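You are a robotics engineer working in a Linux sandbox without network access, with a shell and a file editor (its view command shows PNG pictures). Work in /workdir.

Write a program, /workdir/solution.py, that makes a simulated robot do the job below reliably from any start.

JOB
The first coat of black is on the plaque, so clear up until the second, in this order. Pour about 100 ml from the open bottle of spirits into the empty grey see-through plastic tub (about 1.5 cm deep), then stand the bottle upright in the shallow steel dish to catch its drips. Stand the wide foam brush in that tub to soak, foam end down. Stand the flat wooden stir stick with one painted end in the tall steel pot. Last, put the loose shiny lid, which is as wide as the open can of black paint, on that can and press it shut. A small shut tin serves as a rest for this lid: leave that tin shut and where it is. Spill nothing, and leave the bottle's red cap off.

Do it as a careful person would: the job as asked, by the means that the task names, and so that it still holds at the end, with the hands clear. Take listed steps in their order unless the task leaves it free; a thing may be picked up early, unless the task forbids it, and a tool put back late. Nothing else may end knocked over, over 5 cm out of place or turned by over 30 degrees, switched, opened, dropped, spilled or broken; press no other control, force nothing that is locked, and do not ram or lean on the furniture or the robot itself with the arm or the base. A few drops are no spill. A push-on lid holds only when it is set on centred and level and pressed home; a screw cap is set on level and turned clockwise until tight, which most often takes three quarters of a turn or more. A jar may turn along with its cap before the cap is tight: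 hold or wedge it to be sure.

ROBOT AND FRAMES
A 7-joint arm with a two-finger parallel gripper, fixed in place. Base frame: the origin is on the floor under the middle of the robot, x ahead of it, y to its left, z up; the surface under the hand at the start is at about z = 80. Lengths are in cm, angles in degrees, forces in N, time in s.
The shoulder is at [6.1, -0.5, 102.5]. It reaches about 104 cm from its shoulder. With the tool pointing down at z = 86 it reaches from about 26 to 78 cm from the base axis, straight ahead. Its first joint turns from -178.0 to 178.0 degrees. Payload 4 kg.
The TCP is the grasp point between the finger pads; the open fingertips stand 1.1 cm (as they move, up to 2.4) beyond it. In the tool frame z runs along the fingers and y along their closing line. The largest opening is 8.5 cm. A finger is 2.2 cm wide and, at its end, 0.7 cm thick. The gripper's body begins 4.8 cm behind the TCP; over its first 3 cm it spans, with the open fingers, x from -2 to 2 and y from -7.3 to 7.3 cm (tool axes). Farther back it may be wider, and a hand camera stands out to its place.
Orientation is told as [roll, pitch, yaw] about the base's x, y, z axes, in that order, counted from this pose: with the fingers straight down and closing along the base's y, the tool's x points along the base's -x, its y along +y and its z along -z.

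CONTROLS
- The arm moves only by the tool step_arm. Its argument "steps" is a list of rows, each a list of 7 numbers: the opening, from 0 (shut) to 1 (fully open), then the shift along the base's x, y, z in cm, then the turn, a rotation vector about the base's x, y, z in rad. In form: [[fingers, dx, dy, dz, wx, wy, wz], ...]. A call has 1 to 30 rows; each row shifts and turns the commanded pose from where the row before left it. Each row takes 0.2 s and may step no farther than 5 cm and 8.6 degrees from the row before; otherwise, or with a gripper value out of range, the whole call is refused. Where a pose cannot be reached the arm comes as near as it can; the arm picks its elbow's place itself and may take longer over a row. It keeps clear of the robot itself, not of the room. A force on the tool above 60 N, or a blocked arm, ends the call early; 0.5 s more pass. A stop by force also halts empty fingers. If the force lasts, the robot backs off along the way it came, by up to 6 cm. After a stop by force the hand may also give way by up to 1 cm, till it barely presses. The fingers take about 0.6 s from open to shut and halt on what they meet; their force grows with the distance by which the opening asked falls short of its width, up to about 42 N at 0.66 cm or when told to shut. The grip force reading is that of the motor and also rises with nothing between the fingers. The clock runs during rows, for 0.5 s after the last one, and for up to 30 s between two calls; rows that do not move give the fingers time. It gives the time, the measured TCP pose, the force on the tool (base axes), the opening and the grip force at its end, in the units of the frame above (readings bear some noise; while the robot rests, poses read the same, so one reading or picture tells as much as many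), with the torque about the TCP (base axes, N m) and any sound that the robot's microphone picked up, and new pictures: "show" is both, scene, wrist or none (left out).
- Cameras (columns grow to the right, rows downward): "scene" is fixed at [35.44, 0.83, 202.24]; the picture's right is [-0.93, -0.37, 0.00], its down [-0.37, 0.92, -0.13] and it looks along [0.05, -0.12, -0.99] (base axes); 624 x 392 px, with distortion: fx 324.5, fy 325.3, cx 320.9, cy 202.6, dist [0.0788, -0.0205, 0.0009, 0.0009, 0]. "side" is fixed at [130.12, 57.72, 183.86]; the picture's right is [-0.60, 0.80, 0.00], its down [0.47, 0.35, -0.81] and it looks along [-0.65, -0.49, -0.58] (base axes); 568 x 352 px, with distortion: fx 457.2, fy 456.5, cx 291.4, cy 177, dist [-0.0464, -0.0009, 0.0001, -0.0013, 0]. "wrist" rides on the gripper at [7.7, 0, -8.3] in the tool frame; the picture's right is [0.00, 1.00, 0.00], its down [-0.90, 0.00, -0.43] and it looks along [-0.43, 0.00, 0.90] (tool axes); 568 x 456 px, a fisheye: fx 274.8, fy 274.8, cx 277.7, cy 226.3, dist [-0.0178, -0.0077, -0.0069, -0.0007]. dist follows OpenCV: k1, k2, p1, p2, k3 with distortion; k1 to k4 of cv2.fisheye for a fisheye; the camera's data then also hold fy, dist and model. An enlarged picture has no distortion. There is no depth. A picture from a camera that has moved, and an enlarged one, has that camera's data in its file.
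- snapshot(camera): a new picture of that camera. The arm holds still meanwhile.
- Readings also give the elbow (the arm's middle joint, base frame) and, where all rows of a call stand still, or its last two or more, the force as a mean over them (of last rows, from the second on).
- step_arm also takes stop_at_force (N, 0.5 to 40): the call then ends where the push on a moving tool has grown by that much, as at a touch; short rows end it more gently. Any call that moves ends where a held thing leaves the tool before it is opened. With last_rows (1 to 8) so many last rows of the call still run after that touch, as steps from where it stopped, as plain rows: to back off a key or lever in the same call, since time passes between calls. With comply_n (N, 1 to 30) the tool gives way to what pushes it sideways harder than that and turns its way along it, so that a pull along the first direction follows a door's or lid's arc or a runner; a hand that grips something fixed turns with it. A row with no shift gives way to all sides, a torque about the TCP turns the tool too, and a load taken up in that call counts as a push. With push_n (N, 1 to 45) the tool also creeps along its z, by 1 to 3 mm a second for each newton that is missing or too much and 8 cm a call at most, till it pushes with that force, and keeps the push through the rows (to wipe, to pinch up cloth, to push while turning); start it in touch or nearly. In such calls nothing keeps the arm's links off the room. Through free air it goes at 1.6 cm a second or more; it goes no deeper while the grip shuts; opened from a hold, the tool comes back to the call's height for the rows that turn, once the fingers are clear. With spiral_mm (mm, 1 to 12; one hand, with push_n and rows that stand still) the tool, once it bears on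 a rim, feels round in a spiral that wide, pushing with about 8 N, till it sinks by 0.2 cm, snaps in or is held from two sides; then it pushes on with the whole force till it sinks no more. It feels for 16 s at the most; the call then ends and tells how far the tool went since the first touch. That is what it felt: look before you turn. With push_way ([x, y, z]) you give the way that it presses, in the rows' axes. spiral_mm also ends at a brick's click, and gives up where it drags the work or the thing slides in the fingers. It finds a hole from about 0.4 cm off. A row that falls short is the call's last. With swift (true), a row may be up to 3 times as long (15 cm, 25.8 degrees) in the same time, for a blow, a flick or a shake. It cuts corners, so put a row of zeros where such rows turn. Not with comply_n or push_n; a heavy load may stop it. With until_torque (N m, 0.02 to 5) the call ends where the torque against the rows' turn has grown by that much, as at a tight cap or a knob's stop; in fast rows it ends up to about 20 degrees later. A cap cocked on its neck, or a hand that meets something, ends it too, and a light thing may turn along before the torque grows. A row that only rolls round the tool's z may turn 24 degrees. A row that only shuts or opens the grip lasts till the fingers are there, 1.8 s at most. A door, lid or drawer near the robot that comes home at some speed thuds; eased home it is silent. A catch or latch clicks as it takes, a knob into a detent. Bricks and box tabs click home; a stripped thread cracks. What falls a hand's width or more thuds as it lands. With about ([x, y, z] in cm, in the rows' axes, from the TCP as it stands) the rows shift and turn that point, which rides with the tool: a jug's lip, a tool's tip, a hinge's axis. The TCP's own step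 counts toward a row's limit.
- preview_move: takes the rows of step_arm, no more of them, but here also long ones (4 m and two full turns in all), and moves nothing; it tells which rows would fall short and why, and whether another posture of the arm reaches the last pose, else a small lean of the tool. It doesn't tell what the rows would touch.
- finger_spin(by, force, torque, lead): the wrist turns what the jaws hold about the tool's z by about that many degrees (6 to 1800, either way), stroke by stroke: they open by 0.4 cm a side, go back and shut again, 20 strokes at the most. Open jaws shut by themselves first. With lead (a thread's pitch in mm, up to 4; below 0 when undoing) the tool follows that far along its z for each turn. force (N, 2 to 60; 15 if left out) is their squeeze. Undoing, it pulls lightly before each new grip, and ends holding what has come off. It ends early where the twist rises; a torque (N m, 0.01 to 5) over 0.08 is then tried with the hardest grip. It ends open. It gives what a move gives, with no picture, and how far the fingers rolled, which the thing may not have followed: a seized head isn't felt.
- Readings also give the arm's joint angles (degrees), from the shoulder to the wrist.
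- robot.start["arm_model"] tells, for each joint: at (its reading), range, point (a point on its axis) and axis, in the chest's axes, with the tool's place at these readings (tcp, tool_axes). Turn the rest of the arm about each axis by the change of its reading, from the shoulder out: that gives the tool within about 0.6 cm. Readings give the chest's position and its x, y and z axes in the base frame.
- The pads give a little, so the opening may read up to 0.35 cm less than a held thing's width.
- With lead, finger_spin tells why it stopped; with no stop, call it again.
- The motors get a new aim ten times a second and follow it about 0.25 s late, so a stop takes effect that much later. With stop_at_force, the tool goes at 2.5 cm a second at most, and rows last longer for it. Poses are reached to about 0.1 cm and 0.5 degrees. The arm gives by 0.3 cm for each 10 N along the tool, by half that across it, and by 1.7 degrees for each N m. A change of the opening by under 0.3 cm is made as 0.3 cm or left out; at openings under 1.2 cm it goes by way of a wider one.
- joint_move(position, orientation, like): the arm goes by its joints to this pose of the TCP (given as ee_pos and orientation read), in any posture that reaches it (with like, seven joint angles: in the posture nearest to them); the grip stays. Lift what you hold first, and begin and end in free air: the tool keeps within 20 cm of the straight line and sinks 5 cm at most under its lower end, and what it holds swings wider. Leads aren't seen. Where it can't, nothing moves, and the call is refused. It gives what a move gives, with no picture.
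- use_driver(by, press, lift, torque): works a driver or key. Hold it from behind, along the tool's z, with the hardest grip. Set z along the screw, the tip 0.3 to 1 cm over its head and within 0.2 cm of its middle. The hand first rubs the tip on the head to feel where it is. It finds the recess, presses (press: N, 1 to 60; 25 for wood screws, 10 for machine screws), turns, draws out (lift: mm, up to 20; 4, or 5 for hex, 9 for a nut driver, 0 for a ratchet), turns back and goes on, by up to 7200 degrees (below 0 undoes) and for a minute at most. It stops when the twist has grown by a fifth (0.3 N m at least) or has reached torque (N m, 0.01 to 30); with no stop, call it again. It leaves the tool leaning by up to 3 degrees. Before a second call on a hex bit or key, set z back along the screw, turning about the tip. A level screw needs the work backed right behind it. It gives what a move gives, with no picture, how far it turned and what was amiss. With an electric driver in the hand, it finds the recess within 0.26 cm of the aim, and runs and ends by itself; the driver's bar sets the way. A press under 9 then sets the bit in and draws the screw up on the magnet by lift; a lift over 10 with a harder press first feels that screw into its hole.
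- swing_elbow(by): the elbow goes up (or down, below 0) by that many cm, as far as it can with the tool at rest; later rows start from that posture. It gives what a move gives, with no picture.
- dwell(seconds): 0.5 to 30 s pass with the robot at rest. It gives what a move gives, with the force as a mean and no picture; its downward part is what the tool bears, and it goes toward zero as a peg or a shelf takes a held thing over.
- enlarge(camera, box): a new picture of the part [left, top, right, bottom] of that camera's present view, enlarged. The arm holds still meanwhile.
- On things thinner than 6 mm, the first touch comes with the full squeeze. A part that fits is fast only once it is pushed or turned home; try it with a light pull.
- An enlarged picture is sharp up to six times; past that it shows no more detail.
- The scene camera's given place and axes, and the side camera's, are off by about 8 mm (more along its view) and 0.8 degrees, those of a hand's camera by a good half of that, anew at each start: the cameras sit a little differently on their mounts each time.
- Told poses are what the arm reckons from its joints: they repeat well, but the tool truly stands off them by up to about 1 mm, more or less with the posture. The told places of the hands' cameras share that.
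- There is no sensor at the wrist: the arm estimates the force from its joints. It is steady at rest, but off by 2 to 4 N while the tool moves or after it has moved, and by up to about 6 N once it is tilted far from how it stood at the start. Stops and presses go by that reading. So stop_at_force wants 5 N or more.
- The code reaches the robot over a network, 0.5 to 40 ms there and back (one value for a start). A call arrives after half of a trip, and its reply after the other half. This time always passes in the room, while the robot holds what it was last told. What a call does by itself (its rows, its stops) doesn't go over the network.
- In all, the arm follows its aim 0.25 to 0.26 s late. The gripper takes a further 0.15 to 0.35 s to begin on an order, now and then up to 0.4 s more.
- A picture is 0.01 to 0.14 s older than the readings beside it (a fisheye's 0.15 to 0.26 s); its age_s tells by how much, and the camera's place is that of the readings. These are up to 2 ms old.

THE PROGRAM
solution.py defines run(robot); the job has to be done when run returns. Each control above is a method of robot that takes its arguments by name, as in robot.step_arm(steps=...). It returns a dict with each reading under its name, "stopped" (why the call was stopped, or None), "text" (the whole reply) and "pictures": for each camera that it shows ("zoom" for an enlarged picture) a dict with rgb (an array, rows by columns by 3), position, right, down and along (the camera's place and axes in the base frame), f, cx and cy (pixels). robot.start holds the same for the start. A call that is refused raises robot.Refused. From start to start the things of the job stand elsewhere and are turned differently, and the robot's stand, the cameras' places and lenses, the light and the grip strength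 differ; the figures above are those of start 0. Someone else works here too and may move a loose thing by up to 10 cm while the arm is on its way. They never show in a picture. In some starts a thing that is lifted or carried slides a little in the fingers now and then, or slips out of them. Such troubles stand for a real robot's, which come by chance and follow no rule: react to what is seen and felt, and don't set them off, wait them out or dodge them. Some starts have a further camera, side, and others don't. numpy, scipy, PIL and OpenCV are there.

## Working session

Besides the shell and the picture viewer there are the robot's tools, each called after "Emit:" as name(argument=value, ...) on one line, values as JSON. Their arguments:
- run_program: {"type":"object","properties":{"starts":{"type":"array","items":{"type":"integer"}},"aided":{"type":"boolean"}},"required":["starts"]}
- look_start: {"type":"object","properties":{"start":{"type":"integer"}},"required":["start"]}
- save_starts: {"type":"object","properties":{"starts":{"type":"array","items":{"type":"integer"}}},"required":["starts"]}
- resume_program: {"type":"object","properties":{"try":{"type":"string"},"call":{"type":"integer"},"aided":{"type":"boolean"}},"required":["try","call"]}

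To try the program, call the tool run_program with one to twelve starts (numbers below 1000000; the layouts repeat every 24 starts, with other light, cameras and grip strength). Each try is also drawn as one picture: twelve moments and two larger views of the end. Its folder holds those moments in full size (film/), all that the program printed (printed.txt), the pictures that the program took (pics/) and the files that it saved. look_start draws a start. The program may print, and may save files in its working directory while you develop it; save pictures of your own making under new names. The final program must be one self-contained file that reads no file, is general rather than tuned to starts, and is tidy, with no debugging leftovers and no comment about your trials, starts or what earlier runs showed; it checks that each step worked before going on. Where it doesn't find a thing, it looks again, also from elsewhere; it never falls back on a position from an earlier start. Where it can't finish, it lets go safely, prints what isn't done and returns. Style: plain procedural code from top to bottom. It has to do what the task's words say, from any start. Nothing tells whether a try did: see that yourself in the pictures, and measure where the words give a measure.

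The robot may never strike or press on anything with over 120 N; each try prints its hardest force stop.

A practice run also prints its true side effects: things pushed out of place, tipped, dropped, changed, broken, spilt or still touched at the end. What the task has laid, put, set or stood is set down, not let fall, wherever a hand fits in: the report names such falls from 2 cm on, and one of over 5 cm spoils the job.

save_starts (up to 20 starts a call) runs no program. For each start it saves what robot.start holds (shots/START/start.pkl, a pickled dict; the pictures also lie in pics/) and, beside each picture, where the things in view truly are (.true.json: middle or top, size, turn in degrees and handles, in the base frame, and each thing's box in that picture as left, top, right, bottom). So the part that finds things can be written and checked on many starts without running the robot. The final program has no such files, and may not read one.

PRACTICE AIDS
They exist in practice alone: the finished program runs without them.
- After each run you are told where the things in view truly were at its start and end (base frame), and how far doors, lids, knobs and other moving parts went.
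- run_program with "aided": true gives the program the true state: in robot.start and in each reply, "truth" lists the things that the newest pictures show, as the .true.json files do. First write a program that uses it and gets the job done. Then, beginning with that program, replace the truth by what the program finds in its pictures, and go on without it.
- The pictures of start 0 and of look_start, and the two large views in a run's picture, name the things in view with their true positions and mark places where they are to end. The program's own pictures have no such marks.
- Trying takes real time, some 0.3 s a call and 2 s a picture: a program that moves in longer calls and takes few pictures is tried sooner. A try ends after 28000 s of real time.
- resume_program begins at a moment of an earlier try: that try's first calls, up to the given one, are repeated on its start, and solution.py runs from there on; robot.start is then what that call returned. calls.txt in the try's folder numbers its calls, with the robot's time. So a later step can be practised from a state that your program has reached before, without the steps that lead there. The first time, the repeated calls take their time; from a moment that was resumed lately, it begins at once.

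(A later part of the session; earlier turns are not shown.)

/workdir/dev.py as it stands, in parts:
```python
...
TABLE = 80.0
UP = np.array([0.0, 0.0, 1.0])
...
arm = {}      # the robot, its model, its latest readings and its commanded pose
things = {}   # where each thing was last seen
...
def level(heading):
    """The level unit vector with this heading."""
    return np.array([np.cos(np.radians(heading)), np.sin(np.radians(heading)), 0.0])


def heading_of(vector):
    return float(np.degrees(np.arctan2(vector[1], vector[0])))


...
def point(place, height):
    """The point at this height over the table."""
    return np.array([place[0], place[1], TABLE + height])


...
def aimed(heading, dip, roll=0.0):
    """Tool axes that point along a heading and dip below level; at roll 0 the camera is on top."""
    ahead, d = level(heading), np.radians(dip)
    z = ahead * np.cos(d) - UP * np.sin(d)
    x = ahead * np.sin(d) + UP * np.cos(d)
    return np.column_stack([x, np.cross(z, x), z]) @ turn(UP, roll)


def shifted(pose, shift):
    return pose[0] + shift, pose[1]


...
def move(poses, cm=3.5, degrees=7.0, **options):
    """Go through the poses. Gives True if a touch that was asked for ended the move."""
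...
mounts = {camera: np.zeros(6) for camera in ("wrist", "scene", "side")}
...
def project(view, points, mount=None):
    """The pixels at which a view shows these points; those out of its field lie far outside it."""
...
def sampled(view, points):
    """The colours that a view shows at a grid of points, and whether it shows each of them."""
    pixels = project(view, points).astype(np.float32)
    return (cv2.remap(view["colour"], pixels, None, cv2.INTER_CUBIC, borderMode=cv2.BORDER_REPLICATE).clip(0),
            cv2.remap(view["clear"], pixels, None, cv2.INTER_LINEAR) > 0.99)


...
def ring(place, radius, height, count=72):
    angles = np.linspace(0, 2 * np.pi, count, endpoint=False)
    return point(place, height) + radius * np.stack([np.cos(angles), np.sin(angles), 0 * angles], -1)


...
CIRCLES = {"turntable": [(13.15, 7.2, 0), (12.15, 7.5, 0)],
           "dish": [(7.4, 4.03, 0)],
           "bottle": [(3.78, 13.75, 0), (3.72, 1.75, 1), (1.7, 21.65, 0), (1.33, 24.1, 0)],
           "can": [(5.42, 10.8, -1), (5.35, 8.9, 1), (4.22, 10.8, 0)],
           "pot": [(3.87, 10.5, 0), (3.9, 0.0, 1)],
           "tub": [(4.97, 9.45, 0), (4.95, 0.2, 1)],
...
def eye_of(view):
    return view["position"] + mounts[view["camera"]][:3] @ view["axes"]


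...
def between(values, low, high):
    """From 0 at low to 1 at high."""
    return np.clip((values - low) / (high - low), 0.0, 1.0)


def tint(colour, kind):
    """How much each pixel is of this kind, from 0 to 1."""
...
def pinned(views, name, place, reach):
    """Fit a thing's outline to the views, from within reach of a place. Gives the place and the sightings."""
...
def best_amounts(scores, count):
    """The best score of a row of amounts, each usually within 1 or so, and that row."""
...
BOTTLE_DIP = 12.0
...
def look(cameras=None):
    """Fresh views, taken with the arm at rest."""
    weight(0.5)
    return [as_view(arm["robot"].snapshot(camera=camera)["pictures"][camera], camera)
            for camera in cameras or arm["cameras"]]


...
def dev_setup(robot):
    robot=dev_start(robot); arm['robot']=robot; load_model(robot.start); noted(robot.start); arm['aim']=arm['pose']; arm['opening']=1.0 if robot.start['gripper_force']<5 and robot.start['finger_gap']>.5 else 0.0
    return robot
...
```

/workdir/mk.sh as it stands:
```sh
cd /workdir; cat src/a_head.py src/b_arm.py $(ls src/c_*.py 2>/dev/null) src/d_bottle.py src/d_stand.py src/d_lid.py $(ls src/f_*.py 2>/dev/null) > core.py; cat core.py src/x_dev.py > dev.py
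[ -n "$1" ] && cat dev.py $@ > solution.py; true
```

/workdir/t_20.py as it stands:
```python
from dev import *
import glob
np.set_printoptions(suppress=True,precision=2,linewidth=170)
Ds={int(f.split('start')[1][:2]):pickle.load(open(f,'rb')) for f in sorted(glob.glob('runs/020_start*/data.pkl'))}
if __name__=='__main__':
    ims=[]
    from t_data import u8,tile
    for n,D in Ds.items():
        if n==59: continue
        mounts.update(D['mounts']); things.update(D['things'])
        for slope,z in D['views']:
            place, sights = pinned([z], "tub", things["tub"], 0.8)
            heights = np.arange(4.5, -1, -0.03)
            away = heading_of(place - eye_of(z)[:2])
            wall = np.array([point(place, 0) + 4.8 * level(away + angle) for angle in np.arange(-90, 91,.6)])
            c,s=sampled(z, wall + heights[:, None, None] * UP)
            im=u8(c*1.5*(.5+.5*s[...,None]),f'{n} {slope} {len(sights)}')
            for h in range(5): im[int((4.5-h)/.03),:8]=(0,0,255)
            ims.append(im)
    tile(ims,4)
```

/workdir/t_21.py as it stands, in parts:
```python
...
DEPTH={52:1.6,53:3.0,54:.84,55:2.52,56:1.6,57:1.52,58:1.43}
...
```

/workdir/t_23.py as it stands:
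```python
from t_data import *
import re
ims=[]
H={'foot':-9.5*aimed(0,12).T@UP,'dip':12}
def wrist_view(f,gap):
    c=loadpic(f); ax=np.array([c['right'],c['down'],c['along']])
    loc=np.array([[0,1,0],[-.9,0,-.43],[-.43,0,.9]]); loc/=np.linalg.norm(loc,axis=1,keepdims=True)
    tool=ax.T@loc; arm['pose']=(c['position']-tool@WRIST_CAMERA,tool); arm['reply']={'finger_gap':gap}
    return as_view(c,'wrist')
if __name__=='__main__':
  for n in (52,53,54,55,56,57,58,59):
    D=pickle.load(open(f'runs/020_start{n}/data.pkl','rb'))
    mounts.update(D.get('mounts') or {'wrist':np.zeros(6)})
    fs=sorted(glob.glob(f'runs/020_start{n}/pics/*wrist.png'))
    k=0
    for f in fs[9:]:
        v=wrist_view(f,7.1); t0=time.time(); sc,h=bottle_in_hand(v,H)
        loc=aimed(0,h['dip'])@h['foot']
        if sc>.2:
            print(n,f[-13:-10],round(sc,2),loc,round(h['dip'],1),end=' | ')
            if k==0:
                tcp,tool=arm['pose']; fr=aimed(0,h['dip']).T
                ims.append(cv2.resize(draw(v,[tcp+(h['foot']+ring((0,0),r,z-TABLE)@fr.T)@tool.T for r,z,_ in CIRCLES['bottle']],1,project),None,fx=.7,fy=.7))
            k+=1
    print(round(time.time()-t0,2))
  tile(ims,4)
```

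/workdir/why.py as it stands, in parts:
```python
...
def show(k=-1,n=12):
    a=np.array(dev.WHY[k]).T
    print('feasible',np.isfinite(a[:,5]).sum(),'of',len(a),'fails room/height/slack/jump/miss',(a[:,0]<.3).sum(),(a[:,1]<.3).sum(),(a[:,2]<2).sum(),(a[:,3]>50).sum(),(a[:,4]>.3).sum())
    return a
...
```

View /tmp/m.png

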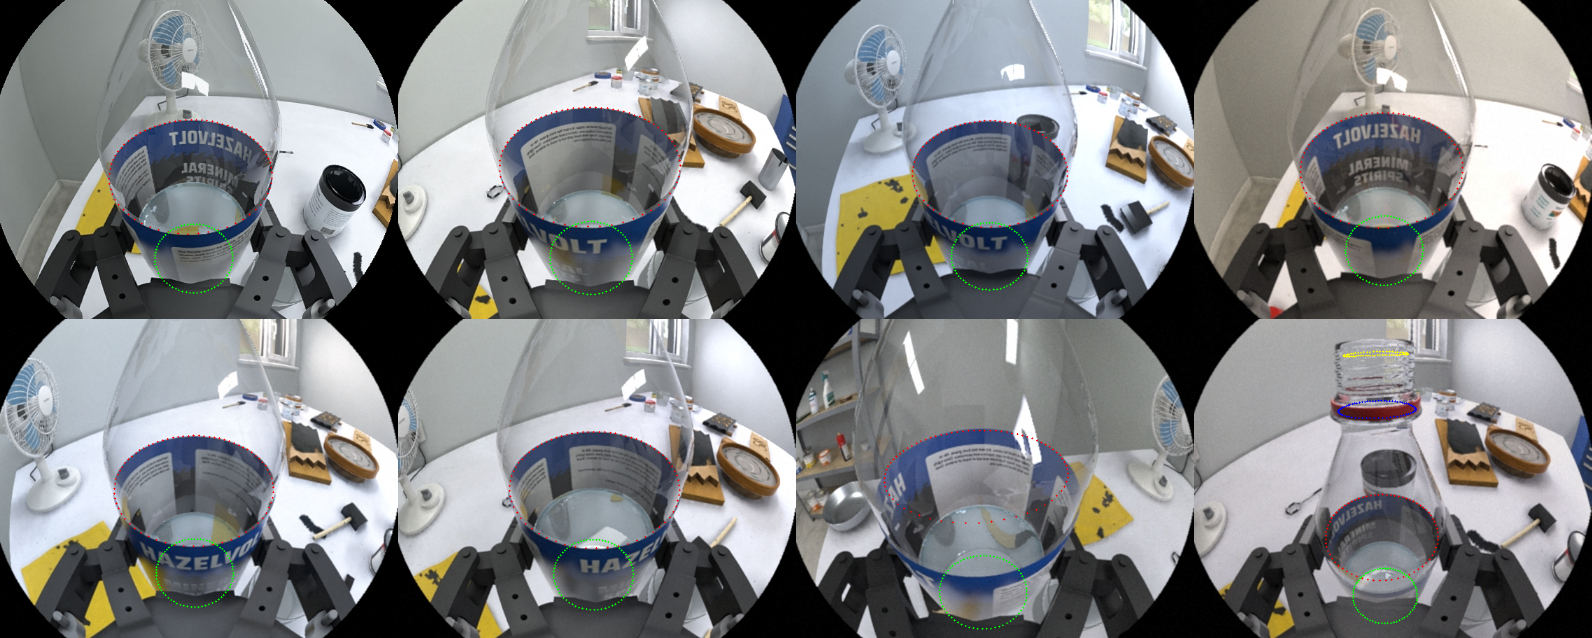

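```bash
cd /workdir; cat > src/c_5held.py <<'E'


# ---------------------------------------------------------------- seeing the bottle in the hand, and the liquid

def bottle_in_hand(view, held):
    """Fit the top of the label and the neck's ring. Gives the score and how the bottle sits in the fingers."""
    tcp, tool = arm["pose"]
    red, _, blue = cv2.split(view["colour"])
    marks = np.dstack([between((blue - red) / (blue + 0.1), 0.08, 0.5), tint(view["colour"], "red")])
    (label, top, _), _, (neck, collar, _), _ = CIRCLES["bottle"]
    circles = [(label, top + way * step) for way in (-1, 1) for step in (0.06, 0.2, 0.6)] + [(neck, collar)]
    probes = np.vstack([ring((0, 0), radius, height - top - TABLE, 36) for radius, height in circles])

    def posed(amounts):
        frames = Rotation.from_rotvec(np.outer(np.radians(8 * amounts[:, 3]), [0, 1, 0])).as_matrix() @ aimed(0, held["dip"]).T
        return held["foot"] + top * aimed(0, held["dip"])[2] + amounts[:, :3] * [2.0, 0.1, 0.8], frames

    def scores(amounts):
        middles, frames = posed(amounts)
        points = tcp + (middles[:, None] + probes @ frames.transpose(0, 2, 1)) @ tool.T
        values = cv2.remap(marks, project(view, points).astype(np.float32), None, cv2.INTER_LINEAR)
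        values = values.reshape(len(amounts), 7, -1, 2).mean(2)
        return (values[:, :3, 0] - values[:, 3:6, 0]).mean(1) + 0.2 * values[:, 6, 1]

    score, amounts = best_amounts(scores, 4)
    middle, frame = (part[0] for part in posed(amounts[None]))
    return score, {"foot": middle - top * frame[:, 2], "dip": float(np.degrees(np.arctan2(-frame[2, 2], frame[0, 2])))}
E
sh mk.sh; python t_23.py
```

```text
52 055 0.55 [ 0.31  0.1  -9.79] 14.3 | 52 175 0.54 [ 0.31  0.1  -9.78] 14.3 | 52 179 0.5 [ 0.29  0.1  -9.78] 14.1 | 52 184 0.51 [ 0.29  0.1  -9.78] 14.1 | 52 187 0.48 [ 0.27  0.1  -9.79] 13.9 | 52 192 0.48 [ 0.27  0.1  -9.79] 13.9 | 52 195 0.5 [ 0.29  0.1  -9.78] 14.2 | 52 201 0.52 [ 0.29  0.1  -9.78] 14.1 | 0.17
53 060 0.47 [ 0.34 -0.02 -9.69] 13.8 | 53 178 0.47 [ 0.34 -0.02 -9.68] 13.8 | 53 181 0.51 [ 0.36 -0.02 -9.69] 14.0 | 53 186 0.51 [ 0.35 -0.03 -9.69] 14.0 | 53 189 0.48 [ 0.35 -0.02 -9.69] 13.9 | 53 194 0.48 [ 0.35 -0.02 -9.69] 13.9 | 53 197 0.45 [ 0.4  -0.03 -9.73] 14.2 | 53 203 0.49 [ 0.37 -0.01 -9.7 ] 14.1 | 0.18
54 061 0.48 [ 0.2  -0.08 -9.66] 14.1 | 54 150 0.46 [ 0.21 -0.08 -9.66] 14.1 | 54 154 0.48 [ 0.17 -0.1  -9.64] 13.8 | 54 159 0.49 [ 0.17 -0.09 -9.65] 13.8 | 54 162 0.48 [ 0.18 -0.09 -9.65] 13.9 | 54 167 0.48 [ 0.19 -0.08 -9.66] 14.0 | 54 170 0.46 [ 0.21 -0.08 -9.67] 14.1 | 54 176 0.47 [ 0.18 -0.07 -9.65] 13.9 | 0.18
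55 060 0.43 [ 0.42 -0.03 -9.8 ] 15.0 | 55 163 0.45 [ 0.37 -0.03 -9.75] 14.6 | 55 167 0.42 [ 0.36 -0.04 -9.76] 14.4 | 55 172 0.42 [ 0.36 -0.03 -9.77] 14.5 | 55 175 0.4 [ 0.34 -0.04 -9.77] 14.2 | 55 180 0.42 [ 0.37 -0.04 -9.78] 14.4 | 55 183 0.41 [ 0.25 -0.04 -9.76] 14.7 | 55 189 0.4 [ 0.07 -0.03 -9.82] 15.5 | 0.18
56 058 0.5 [ 0.33 -0.11 -9.78] 14.4 | 56 173 0.49 [ 0.32 -0.1  -9.77] 14.2 | 56 176 0.53 [ 0.36 -0.12 -9.78] 14.5 | 56 181 0.53 [ 0.36 -0.12 -9.78] 14.6 | 56 184 0.52 [ 0.36 -0.12 -9.79] 14.5 | 56 189 0.52 [ 0.36 -0.12 -9.79] 14.5 | 56 192 0.48 [ 0.4  -0.11 -9.81] 14.8 | 56 198 0.49 [ 0.3  -0.1  -9.78] 14.0 | 0.18
57 057 0.45 [ 0.33  0.04 -9.67] 14.5 | 57 172 0.44 [ 0.28  0.04 -9.64] 14.2 | 57 175 0.48 [ 0.32  0.02 -9.65] 14.5 | 57 180 0.48 [ 0.31  0.02 -9.64] 14.5 | 57 183 0.45 [ 0.36  0.02 -9.69] 14.7 | 57 188 0.45 [ 0.36  0.01 -9.68] 14.7 | 57 191 0.45 [ 0.38  0.01 -9.7 ] 14.8 | 57 197 0.38 [ 0.38  0.01 -9.69] 14.9 | 0.18
58 069 0.56 [-0.13  0.04 -9.4 ] 14.0 | 58 187 0.56 [-0.14  0.05 -9.4 ] 13.8 | 58 191 0.52 [-0.15  0.05 -9.4 ] 13.8 | 58 196 0.52 [-0.15  0.04 -9.4 ] 13.8 | 58 199 0.51 [-0.15  0.04 -9.4 ] 13.8 | 58 204 0.52 [-0.15  0.04 -9.4 ] 13.8 | 58 207 0.55 [-0.15  0.04 -9.4 ] 13.8 | 58 213 0.53 [-0.13  0.03 -9.41] 14.0 | 0.19
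59 064 0.31 [  2.85   0.13 -15.16] 2.2 | 59 213 0.24 [  0.53  -0.1  -14.79] -3.8 | 59 217 0.35 [  2.64   0.16 -15.2 ] 3.5 | 59 222 0.35 [  2.64   0.18 -15.17] 3.3 | 59 225 0.32 [  2.72   0.16 -15.18] 2.7 | 59 230 0.31 [  2.62   0.09 -15.22] 3.4 | 0.16
```

View /tmp/m.png

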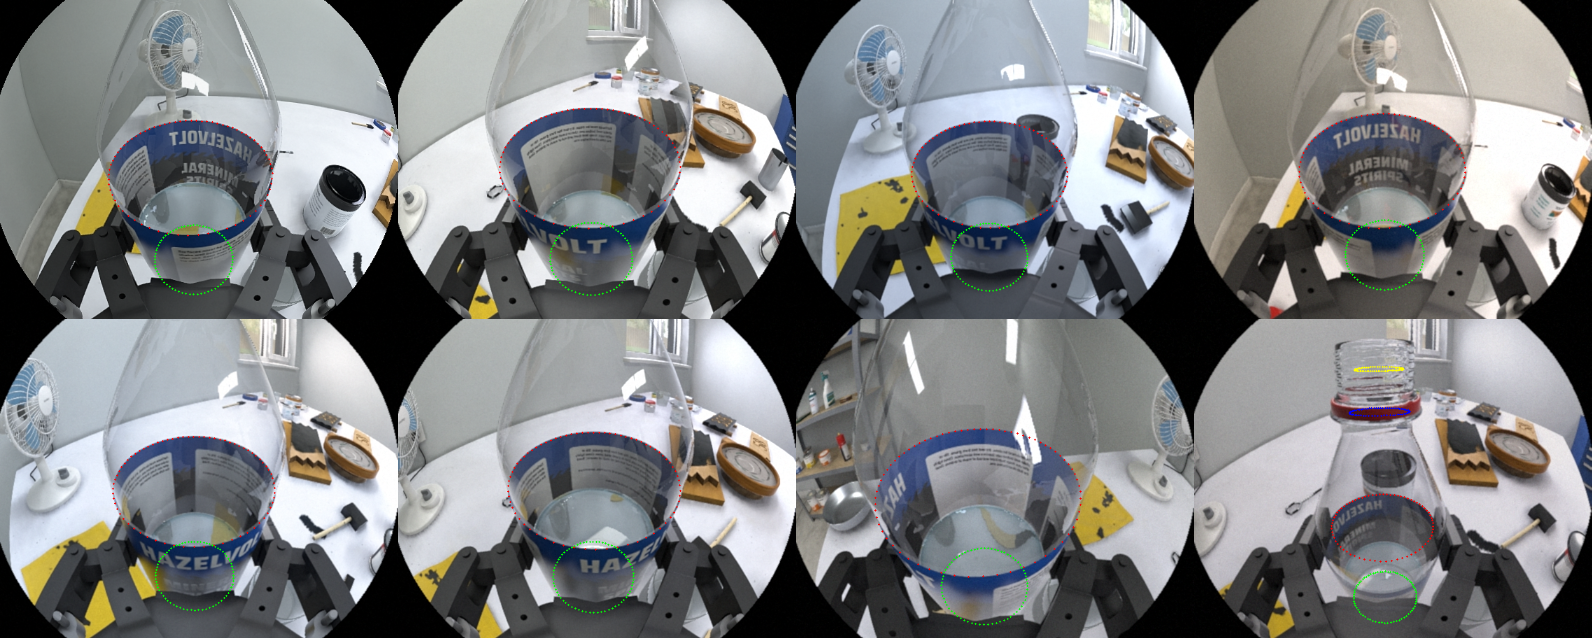

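```bash
cd /workdir; cat > src/e13.py <<'E'
def run(robot):
    import traceback
    robot=dev_setup(robot); arm.update(held=None,cameras=['wrist'],opening=6.31/8.5)
    H={'foot':-9.5*aimed(0,12).T@UP,'dip':12}
    def see(tag):
        sc,h=bottle_in_hand(look(['wrist'])[0],H); t=TR.get('spirits bottle')
        print(tag,arm['reply']['time_s'],round(sc,2),aimed(0,h['dip'])@h['foot'],round(h['dip'],1),arm['reply']['finger_gap'],np.array(t['centre'])-arm['pose'][0])
    try:
        see('gripped'); p=arm['aim']
        for k in range(1,6): move([shifted(p,2.5*k*UP)],cm=.6); see('up')
        p=arm['aim']
        for k in range(10): move([shifted(p,np.array([6,8,0.])*(k%2==0))],cm=1); see('side')
        for k in range(4): move([shifted(p,-5*UP*(k%2==0))],cm=2); see('updown')
    except Exception: print(traceback.format_exc()[-1500:])
E
sh mk.sh src/e13.py
```

```text
(no output)
```

Emit:
resume_program(try="020_start59", call=48, aided=true)

```text
start 59: the program ran to its end; ended at 154 s after 59 calls; force stops 0; side effects: spirits is still touched; picture: runs/021_start59/film.png
truly, at the start (base frame, cm): spirits bottle middle [63.9, -15.2, 92.1], turned 78.0 degrees; rinsing tub middle [50.0, -34.1, 84.7], turned -94.0 degrees; dish top [42.5, 5.6, 80.4], turned -31.0 degrees; wide foam brush middle [28.1, -44.4, 80.8], turned -169.0 degrees; stir stick middle [45.3, -19.8, 80.2], turned -135.0 degrees; brush pot middle [4.0, -31.0, 85.2], turned 35.0 degrees; black enamel can middle [57.9, -60.3, 85.4], turned 123.0 degrees; steel parts dish middle [42.5, 5.6, 82.0], turned -31.0 degrees; black enamel can lid middle [23.3, -30.4, 87.9], turned -135.0 degrees
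truly, at the end (base frame, cm): spirits bottle middle [64.1, -15.1, 102.0], turned 74.0 degrees; rinsing tub middle [50.0, -34.1, 84.7], turned -94.0 degrees; dish top [42.5, 5.6, 80.4], turned -31.0 degrees; wide foam brush middle [28.1, -44.4, 80.8], turned -169.0 degrees; stir stick middle [45.3, -19.8, 80.2], turned -135.0 degrees; brush pot middle [4.0, -31.0, 85.2], turned 35.0 degrees; black enamel can middle [57.9, -60.3, 85.4], turned 123.0 degrees; lid middle [70.7, 0.0, 81.1], turned -135.0 degrees; dust rag middle [87.3, -26.0, 80.3], its own corners [[86.2, -6.9, 80.3], [68.9, -26.3, 80.4], [88.2, -44.1, 80.3], [105.6, -24.7, 80.4]], 100% lying open; steel parts dish middle [42.5, 5.6, 82.0], turned -31.0 degrees
```

```bash
cd /workdir; cat runs/021*/out.txt
```

```text
gripped 91.2 0.42 [ 0.64  0.49 -9.56] 13.6 7.07 [ 0.09 -0.09  2.69]
up 93.9 0.28 [ -0.02   0.25 -11.7 ] 12.5 7.04 [ 0.12 -0.06  0.14]
up 96.6 0.31 [ -0.03   0.25 -11.71] 12.8 7.04 [ 0.07 -0.04  0.05]
up 99.3 0.35 [  0.01   0.26 -11.71] 12.9 7.04 [ 0.04 -0.13  0.14]
up 102.0 0.32 [  0.     0.26 -11.73] 13.4 7.04 [ 0.08 -0.05  0.04]
up 104.8 0.32 [  0.02   0.28 -11.69] 12.3 7.04 [ 0.14 -0.08  0.08]
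side 108.7 0.32 [ -0.04   0.28 -11.68] 12.0 7.04 [ 0.04 -0.12  0.04]
side 113.4 0.32 [  0.02   0.27 -11.71] 13.0 7.04 [ 0.08 -0.11  0.06]
side 117.3 0.32 [ -0.03   0.27 -11.7 ] 12.6 7.04 [ 0.03 -0.05  0.06]
side 121.3 0.3 [  0.07   0.2  -11.67] 12.1 7.04 [ 0.06 -0.08  0.13]
side 125.3 0.31 [  0.08   0.18 -11.66] 11.8 7.04 [ 0.09 -0.07  0.03]
side 129.2 0.32 [  0.02   0.26 -11.72] 13.2 7.04 [ 0.08 -0.05  0.08]
side 133.2 0.32 [ -0.03   0.26 -11.71] 13.0 7.04 [ 0.1  -0.15  0.06]
side 137.1 0.32 [  0.02   0.27 -11.72] 13.3 7.04 [ 0.15 -0.06  0.06]
side 141.1 0.32 [ -0.03   0.27 -11.71] 12.8 7.04 [ 0.13 -0.09  0.1 ]
side 144.9 0.31 [  0.02   0.26 -11.73] 13.4 7.04 [ 0.07 -0.09  0.08]
updown 147.3 0.35 [  0.01   0.27 -11.71] 13.0 7.04 [ 0.09 -0.06  0.14]
updown 149.6 0.32 [  0.03   0.27 -11.72] 13.1 7.04 [ 0.13 -0.09  0.15]
updown 151.9 0.34 [  0.02   0.19 -11.65] 11.5 7.04 [ 0.11 -0.1   0.11]
updown 154.2 0.32 [  0.02   0.27 -11.72] 13.2 7.04 [ 0.06 -0.06  0.1 ]
```

```bash
cd /workdir
cat > src/c_5held.py <<'E'


# ---------------------------------------------------------------- seeing the bottle in the hand, and the liquid

def grip_height(view, last):
    """How high on the bottle the fingers are, by its label's top and its neck's ring; None if these don't show."""
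    red, _, blue = cv2.split(view["colour"])
    marks = np.dstack([between((blue - red) / (blue + 0.1), 0.08, 0.5), tint(view["colour"], "red")])
    (label, top, _), _, (neck, collar, _), _ = CIRCLES["bottle"]
    circles = [(label, top + way * step) for way in (-1, 1) for step in (0.06, 0.2, 0.6)] + [(neck, collar)]
    probes = np.vstack([ring((0, 0), radius, height - top - TABLE, 36) for radius, height in circles])
    upright = arm["pose"][1] @ aimed(0, BOTTLE_DIP).T

    def scores(amounts):
        leans = Rotation.from_rotvec(np.outer(0.04 * amounts[:, 3], [0, 1, 0])).as_matrix()
        points = probes @ leans + (amounts[:, None, :3] * [0.3, 0.1, 2.0] + (top - last) * UP)
        pixels = project(view, arm["pose"][0] + points @ upright.T).astype(np.float32)
        values = cv2.remap(marks, pixels, None, cv2.INTER_LINEAR).reshape(len(amounts), 7, -1, 2).mean(2)
        return (values[:, :3, 0] - values[:, 3:6, 0]).mean(1) + 0.2 * values[:, 6, 1]

    score, amounts = best_amounts(scores, 4)
    print("  hold", round(score, 2), amounts * [0.3, 0.1, -2, 2.3] + [0, 0, last, 0])  # DEV
    return last - 2.0 * amounts[2] if score > 0.15 else None


def liquid_line(view, expected):
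    """The height of the liquid's dark line on the tub's far wall, near the one expected; None if it doesn't show."""
    place, sights = pinned([view], "tub", things["tub"], 0.8)
    radius, rim, _ = CIRCLES["tub"][0]
    eye, heights = eye_of(view), np.arange(0.5, 4.5, 0.03)
    wall = np.array([point(place, 0) + (radius - 0.2) * level(heading_of(place - eye[:2]) + angle) for angle in range(-50, 51)])
    wall = wall + heights[:, None, None] * UP
    colour, shown = sampled(view, wall)
    mouth = wall + (eye - wall) * (TABLE + rim - wall[..., 2:]) / (eye[2] - wall[..., 2:])
    shown &= np.linalg.norm(mouth[..., :2] - place, axis=2) < radius - 0.4
    steps = ndimage.gaussian_filter(np.log(colour.mean(2) + 0.05), (2, 3), order=(1, 0))
    strength = (np.tanh(steps / 0.015) * shown).sum(1) / np.maximum(shown.sum(1), 40)
    best = np.argmax(strength * np.exp(-((heights - expected) / 1.2) ** 2))
    print("  line", round(heights[best], 2), round(strength[best], 2), len(sights), shown[best].sum())  # DEV
    return heights[best] if sights and strength[best] > 0.25 else None
E
sh mk.sh; cat > t_24.py <<'E'
from t_20 import *
import t_23
from t_21 import DEPTH
for n,D in Ds.items():
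    if 'mounts' not in D: continue
    mounts.update(D['mounts']); things.update(D['things'])
    print(n,DEPTH.get(n))
    for slope,z in D['views']:
        if slope>40: print(slope,end=''); liquid_line(z,1.6)
for n in (52,58,59):
    D=Ds[n]; mounts.update(D.get('mounts') or {'wrist':np.zeros(6)})
    for f in sorted(glob.glob(f'runs/020_start{n}/pics/*wrist.png'))[8:13]: grip_height(t_23.wrist_view(f,7.1),9.5)
E
python t_24.py
```

```text
52 1.6
58  line 1.37 0.88 1 101
47  line 1.64 1.0 1 77
58  line 2.03 0.97 1 101
53 3.0
58  line 3.26 0.85 1 101
47  line 1.1 0.47 1 57
58  line 1.37 0.5 1 101
54 0.84
58  line 1.4 0.66 1 101
47  line 1.19 0.94 1 77
58  line 1.4 0.64 1 101
55 2.52
58  line 2.12 0.4 1 101
47  line 2.51 0.86 1 95
58  line 1.22 0.31 1 101
56 1.6
58  line 2.0 0.66 1 101
47  line 1.79 0.9 1 81
58  line 2.06 0.94 1 101
57 1.52
58  line 1.79 0.27 1 101
47  line 1.79 0.5 1 73
58  line 2.06 0.71 1 101
58 1.43
58  line 1.97 0.64 1 101
47  line 1.73 0.86 1 71
58  line 1.82 0.73 1 101
59 None
58  line 0.98 0.36 1 101
47  line 0.83 0.87 1 57
  hold 0.06 [ 0.14  0.03 11.41 -0.43]
  hold 0.55 [0.14 0.1  9.77 2.29]
  hold 0.54 [0.15 0.1  9.77 2.27]
  hold 0.5 [0.14 0.1  9.77 2.11]
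  hold 0.51 [0.14 0.1  9.77 2.1 ]
  hold 0.04 [-0.05  0.01 10.26  0.9 ]
  hold 0.02 [ 0.27 -0.03  8.63  0.2 ]
  hold 0.07 [ 0.08 -0.1  11.74  0.82]
  hold 0.56 [-0.29  0.04  9.41  1.93]
  hold 0.56 [-0.28  0.05  9.4   1.85]
  hold 0.07 [ 0.11  0.01 11.21  0.31]
  hold 0.24 [ 0.82  0.11 14.63 -1.66]
  hold 0.22 [ 0.88  0.09 14.64 -1.7 ]
  hold 0.26 [ 0.82  0.15 14.64 -1.53]
  hold 0.26 [ 0.8   0.15 14.63 -1.43]
```

```bash
cd /workdir; python - <<'E'
p='src/c_5held.py'; s=open(p).read()
a=s.index('    strength = (np.tanh')
s=s[:a]+'''    strength = np.abs((np.tanh(steps / 0.012) * shown).sum(1)) / np.maximum(shown.sum(1), 40)
    strength[np.abs(heights - expected) > 1.5] = 0
    lines = (strength == ndimage.maximum_filter1d(strength, 7)) & (strength > max(0.25, 0.4 * strength.max()))
    print("  line", heights[lines], strength[lines], len(sights))  # DEV
    return heights[lines].max() if sights and lines.any() else None
'''
open(p,'w').write(s)
E
sh mk.sh; sed -i 's/liquid_line(z,1.6)/liquid_line(z,DEPTH.get(n,1.3)+.3)/' t_24.py; python t_24.py | grep -v hold
```

```text
52 1.6
58  line [0.77 1.04 1.34 1.85 2.21 2.54] [0.66 0.62 0.91 1.   0.99 0.43] 1
47  line [0.71 0.98 1.16 1.46 1.64 1.82 2.  ] [0.93 1.   0.97 0.61 1.   1.   1.  ] 1
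58  line [0.95 1.13 1.85 2.03] [0.74 0.68 0.95 0.99] 1
53 3.0
58  line [2.9  3.26] [0.79 0.91] 1
47  line [2.9  3.02 3.17 3.38] [0.56 0.5  0.77 0.67] 1
58  line [3.02 3.29 3.53] [0.79 0.44 0.96] 1
54 0.84
58  line [0.8  1.37] [0.57 0.76] 1
47  line [0.86 1.19] [0.87 0.96] 1
58  line [0.83 1.4 ] [0.6  0.69] 1
55 2.52
58  line [1.34 2.12 2.78 3.26] [0.4  0.47 0.94 0.41] 1
47  line [1.34 2.51 2.75 2.99] [1.   0.92 0.96 0.82] 1
58  line [1.43 2.51 2.81 3.14] [0.41 0.54 0.55 0.92] 1
56 1.6
58  line [1.43 2.03] [0.45 0.74] 1
47  line [0.92 1.55 1.79] [0.87 0.75 0.94] 1
58  line [1.1  1.52 1.79 2.09] [0.58 0.49 0.69 0.97] 1
57 1.52
58  line [1.19 1.79 3.26] [0.45 0.32 0.41] 1
47  line [0.98 1.46 1.79 2.33 2.87] [0.5  0.57 0.57 0.28 0.28] 1
58  line [0.95 1.55 2.06] [0.32 0.67 0.79] 1
58 1.43
58  line [1.49 1.97] [0.5  0.72] 1
47  line [0.98 1.49 1.73] [0.42 0.63 0.9 ] 1
58  line [1.01 1.37 1.58 1.85] [0.5  0.52 0.49 0.75] 1
59 None
58  line [0.95] [0.44] 1
47  line [0.56 0.8 ] [0.85 0.93] 1
```

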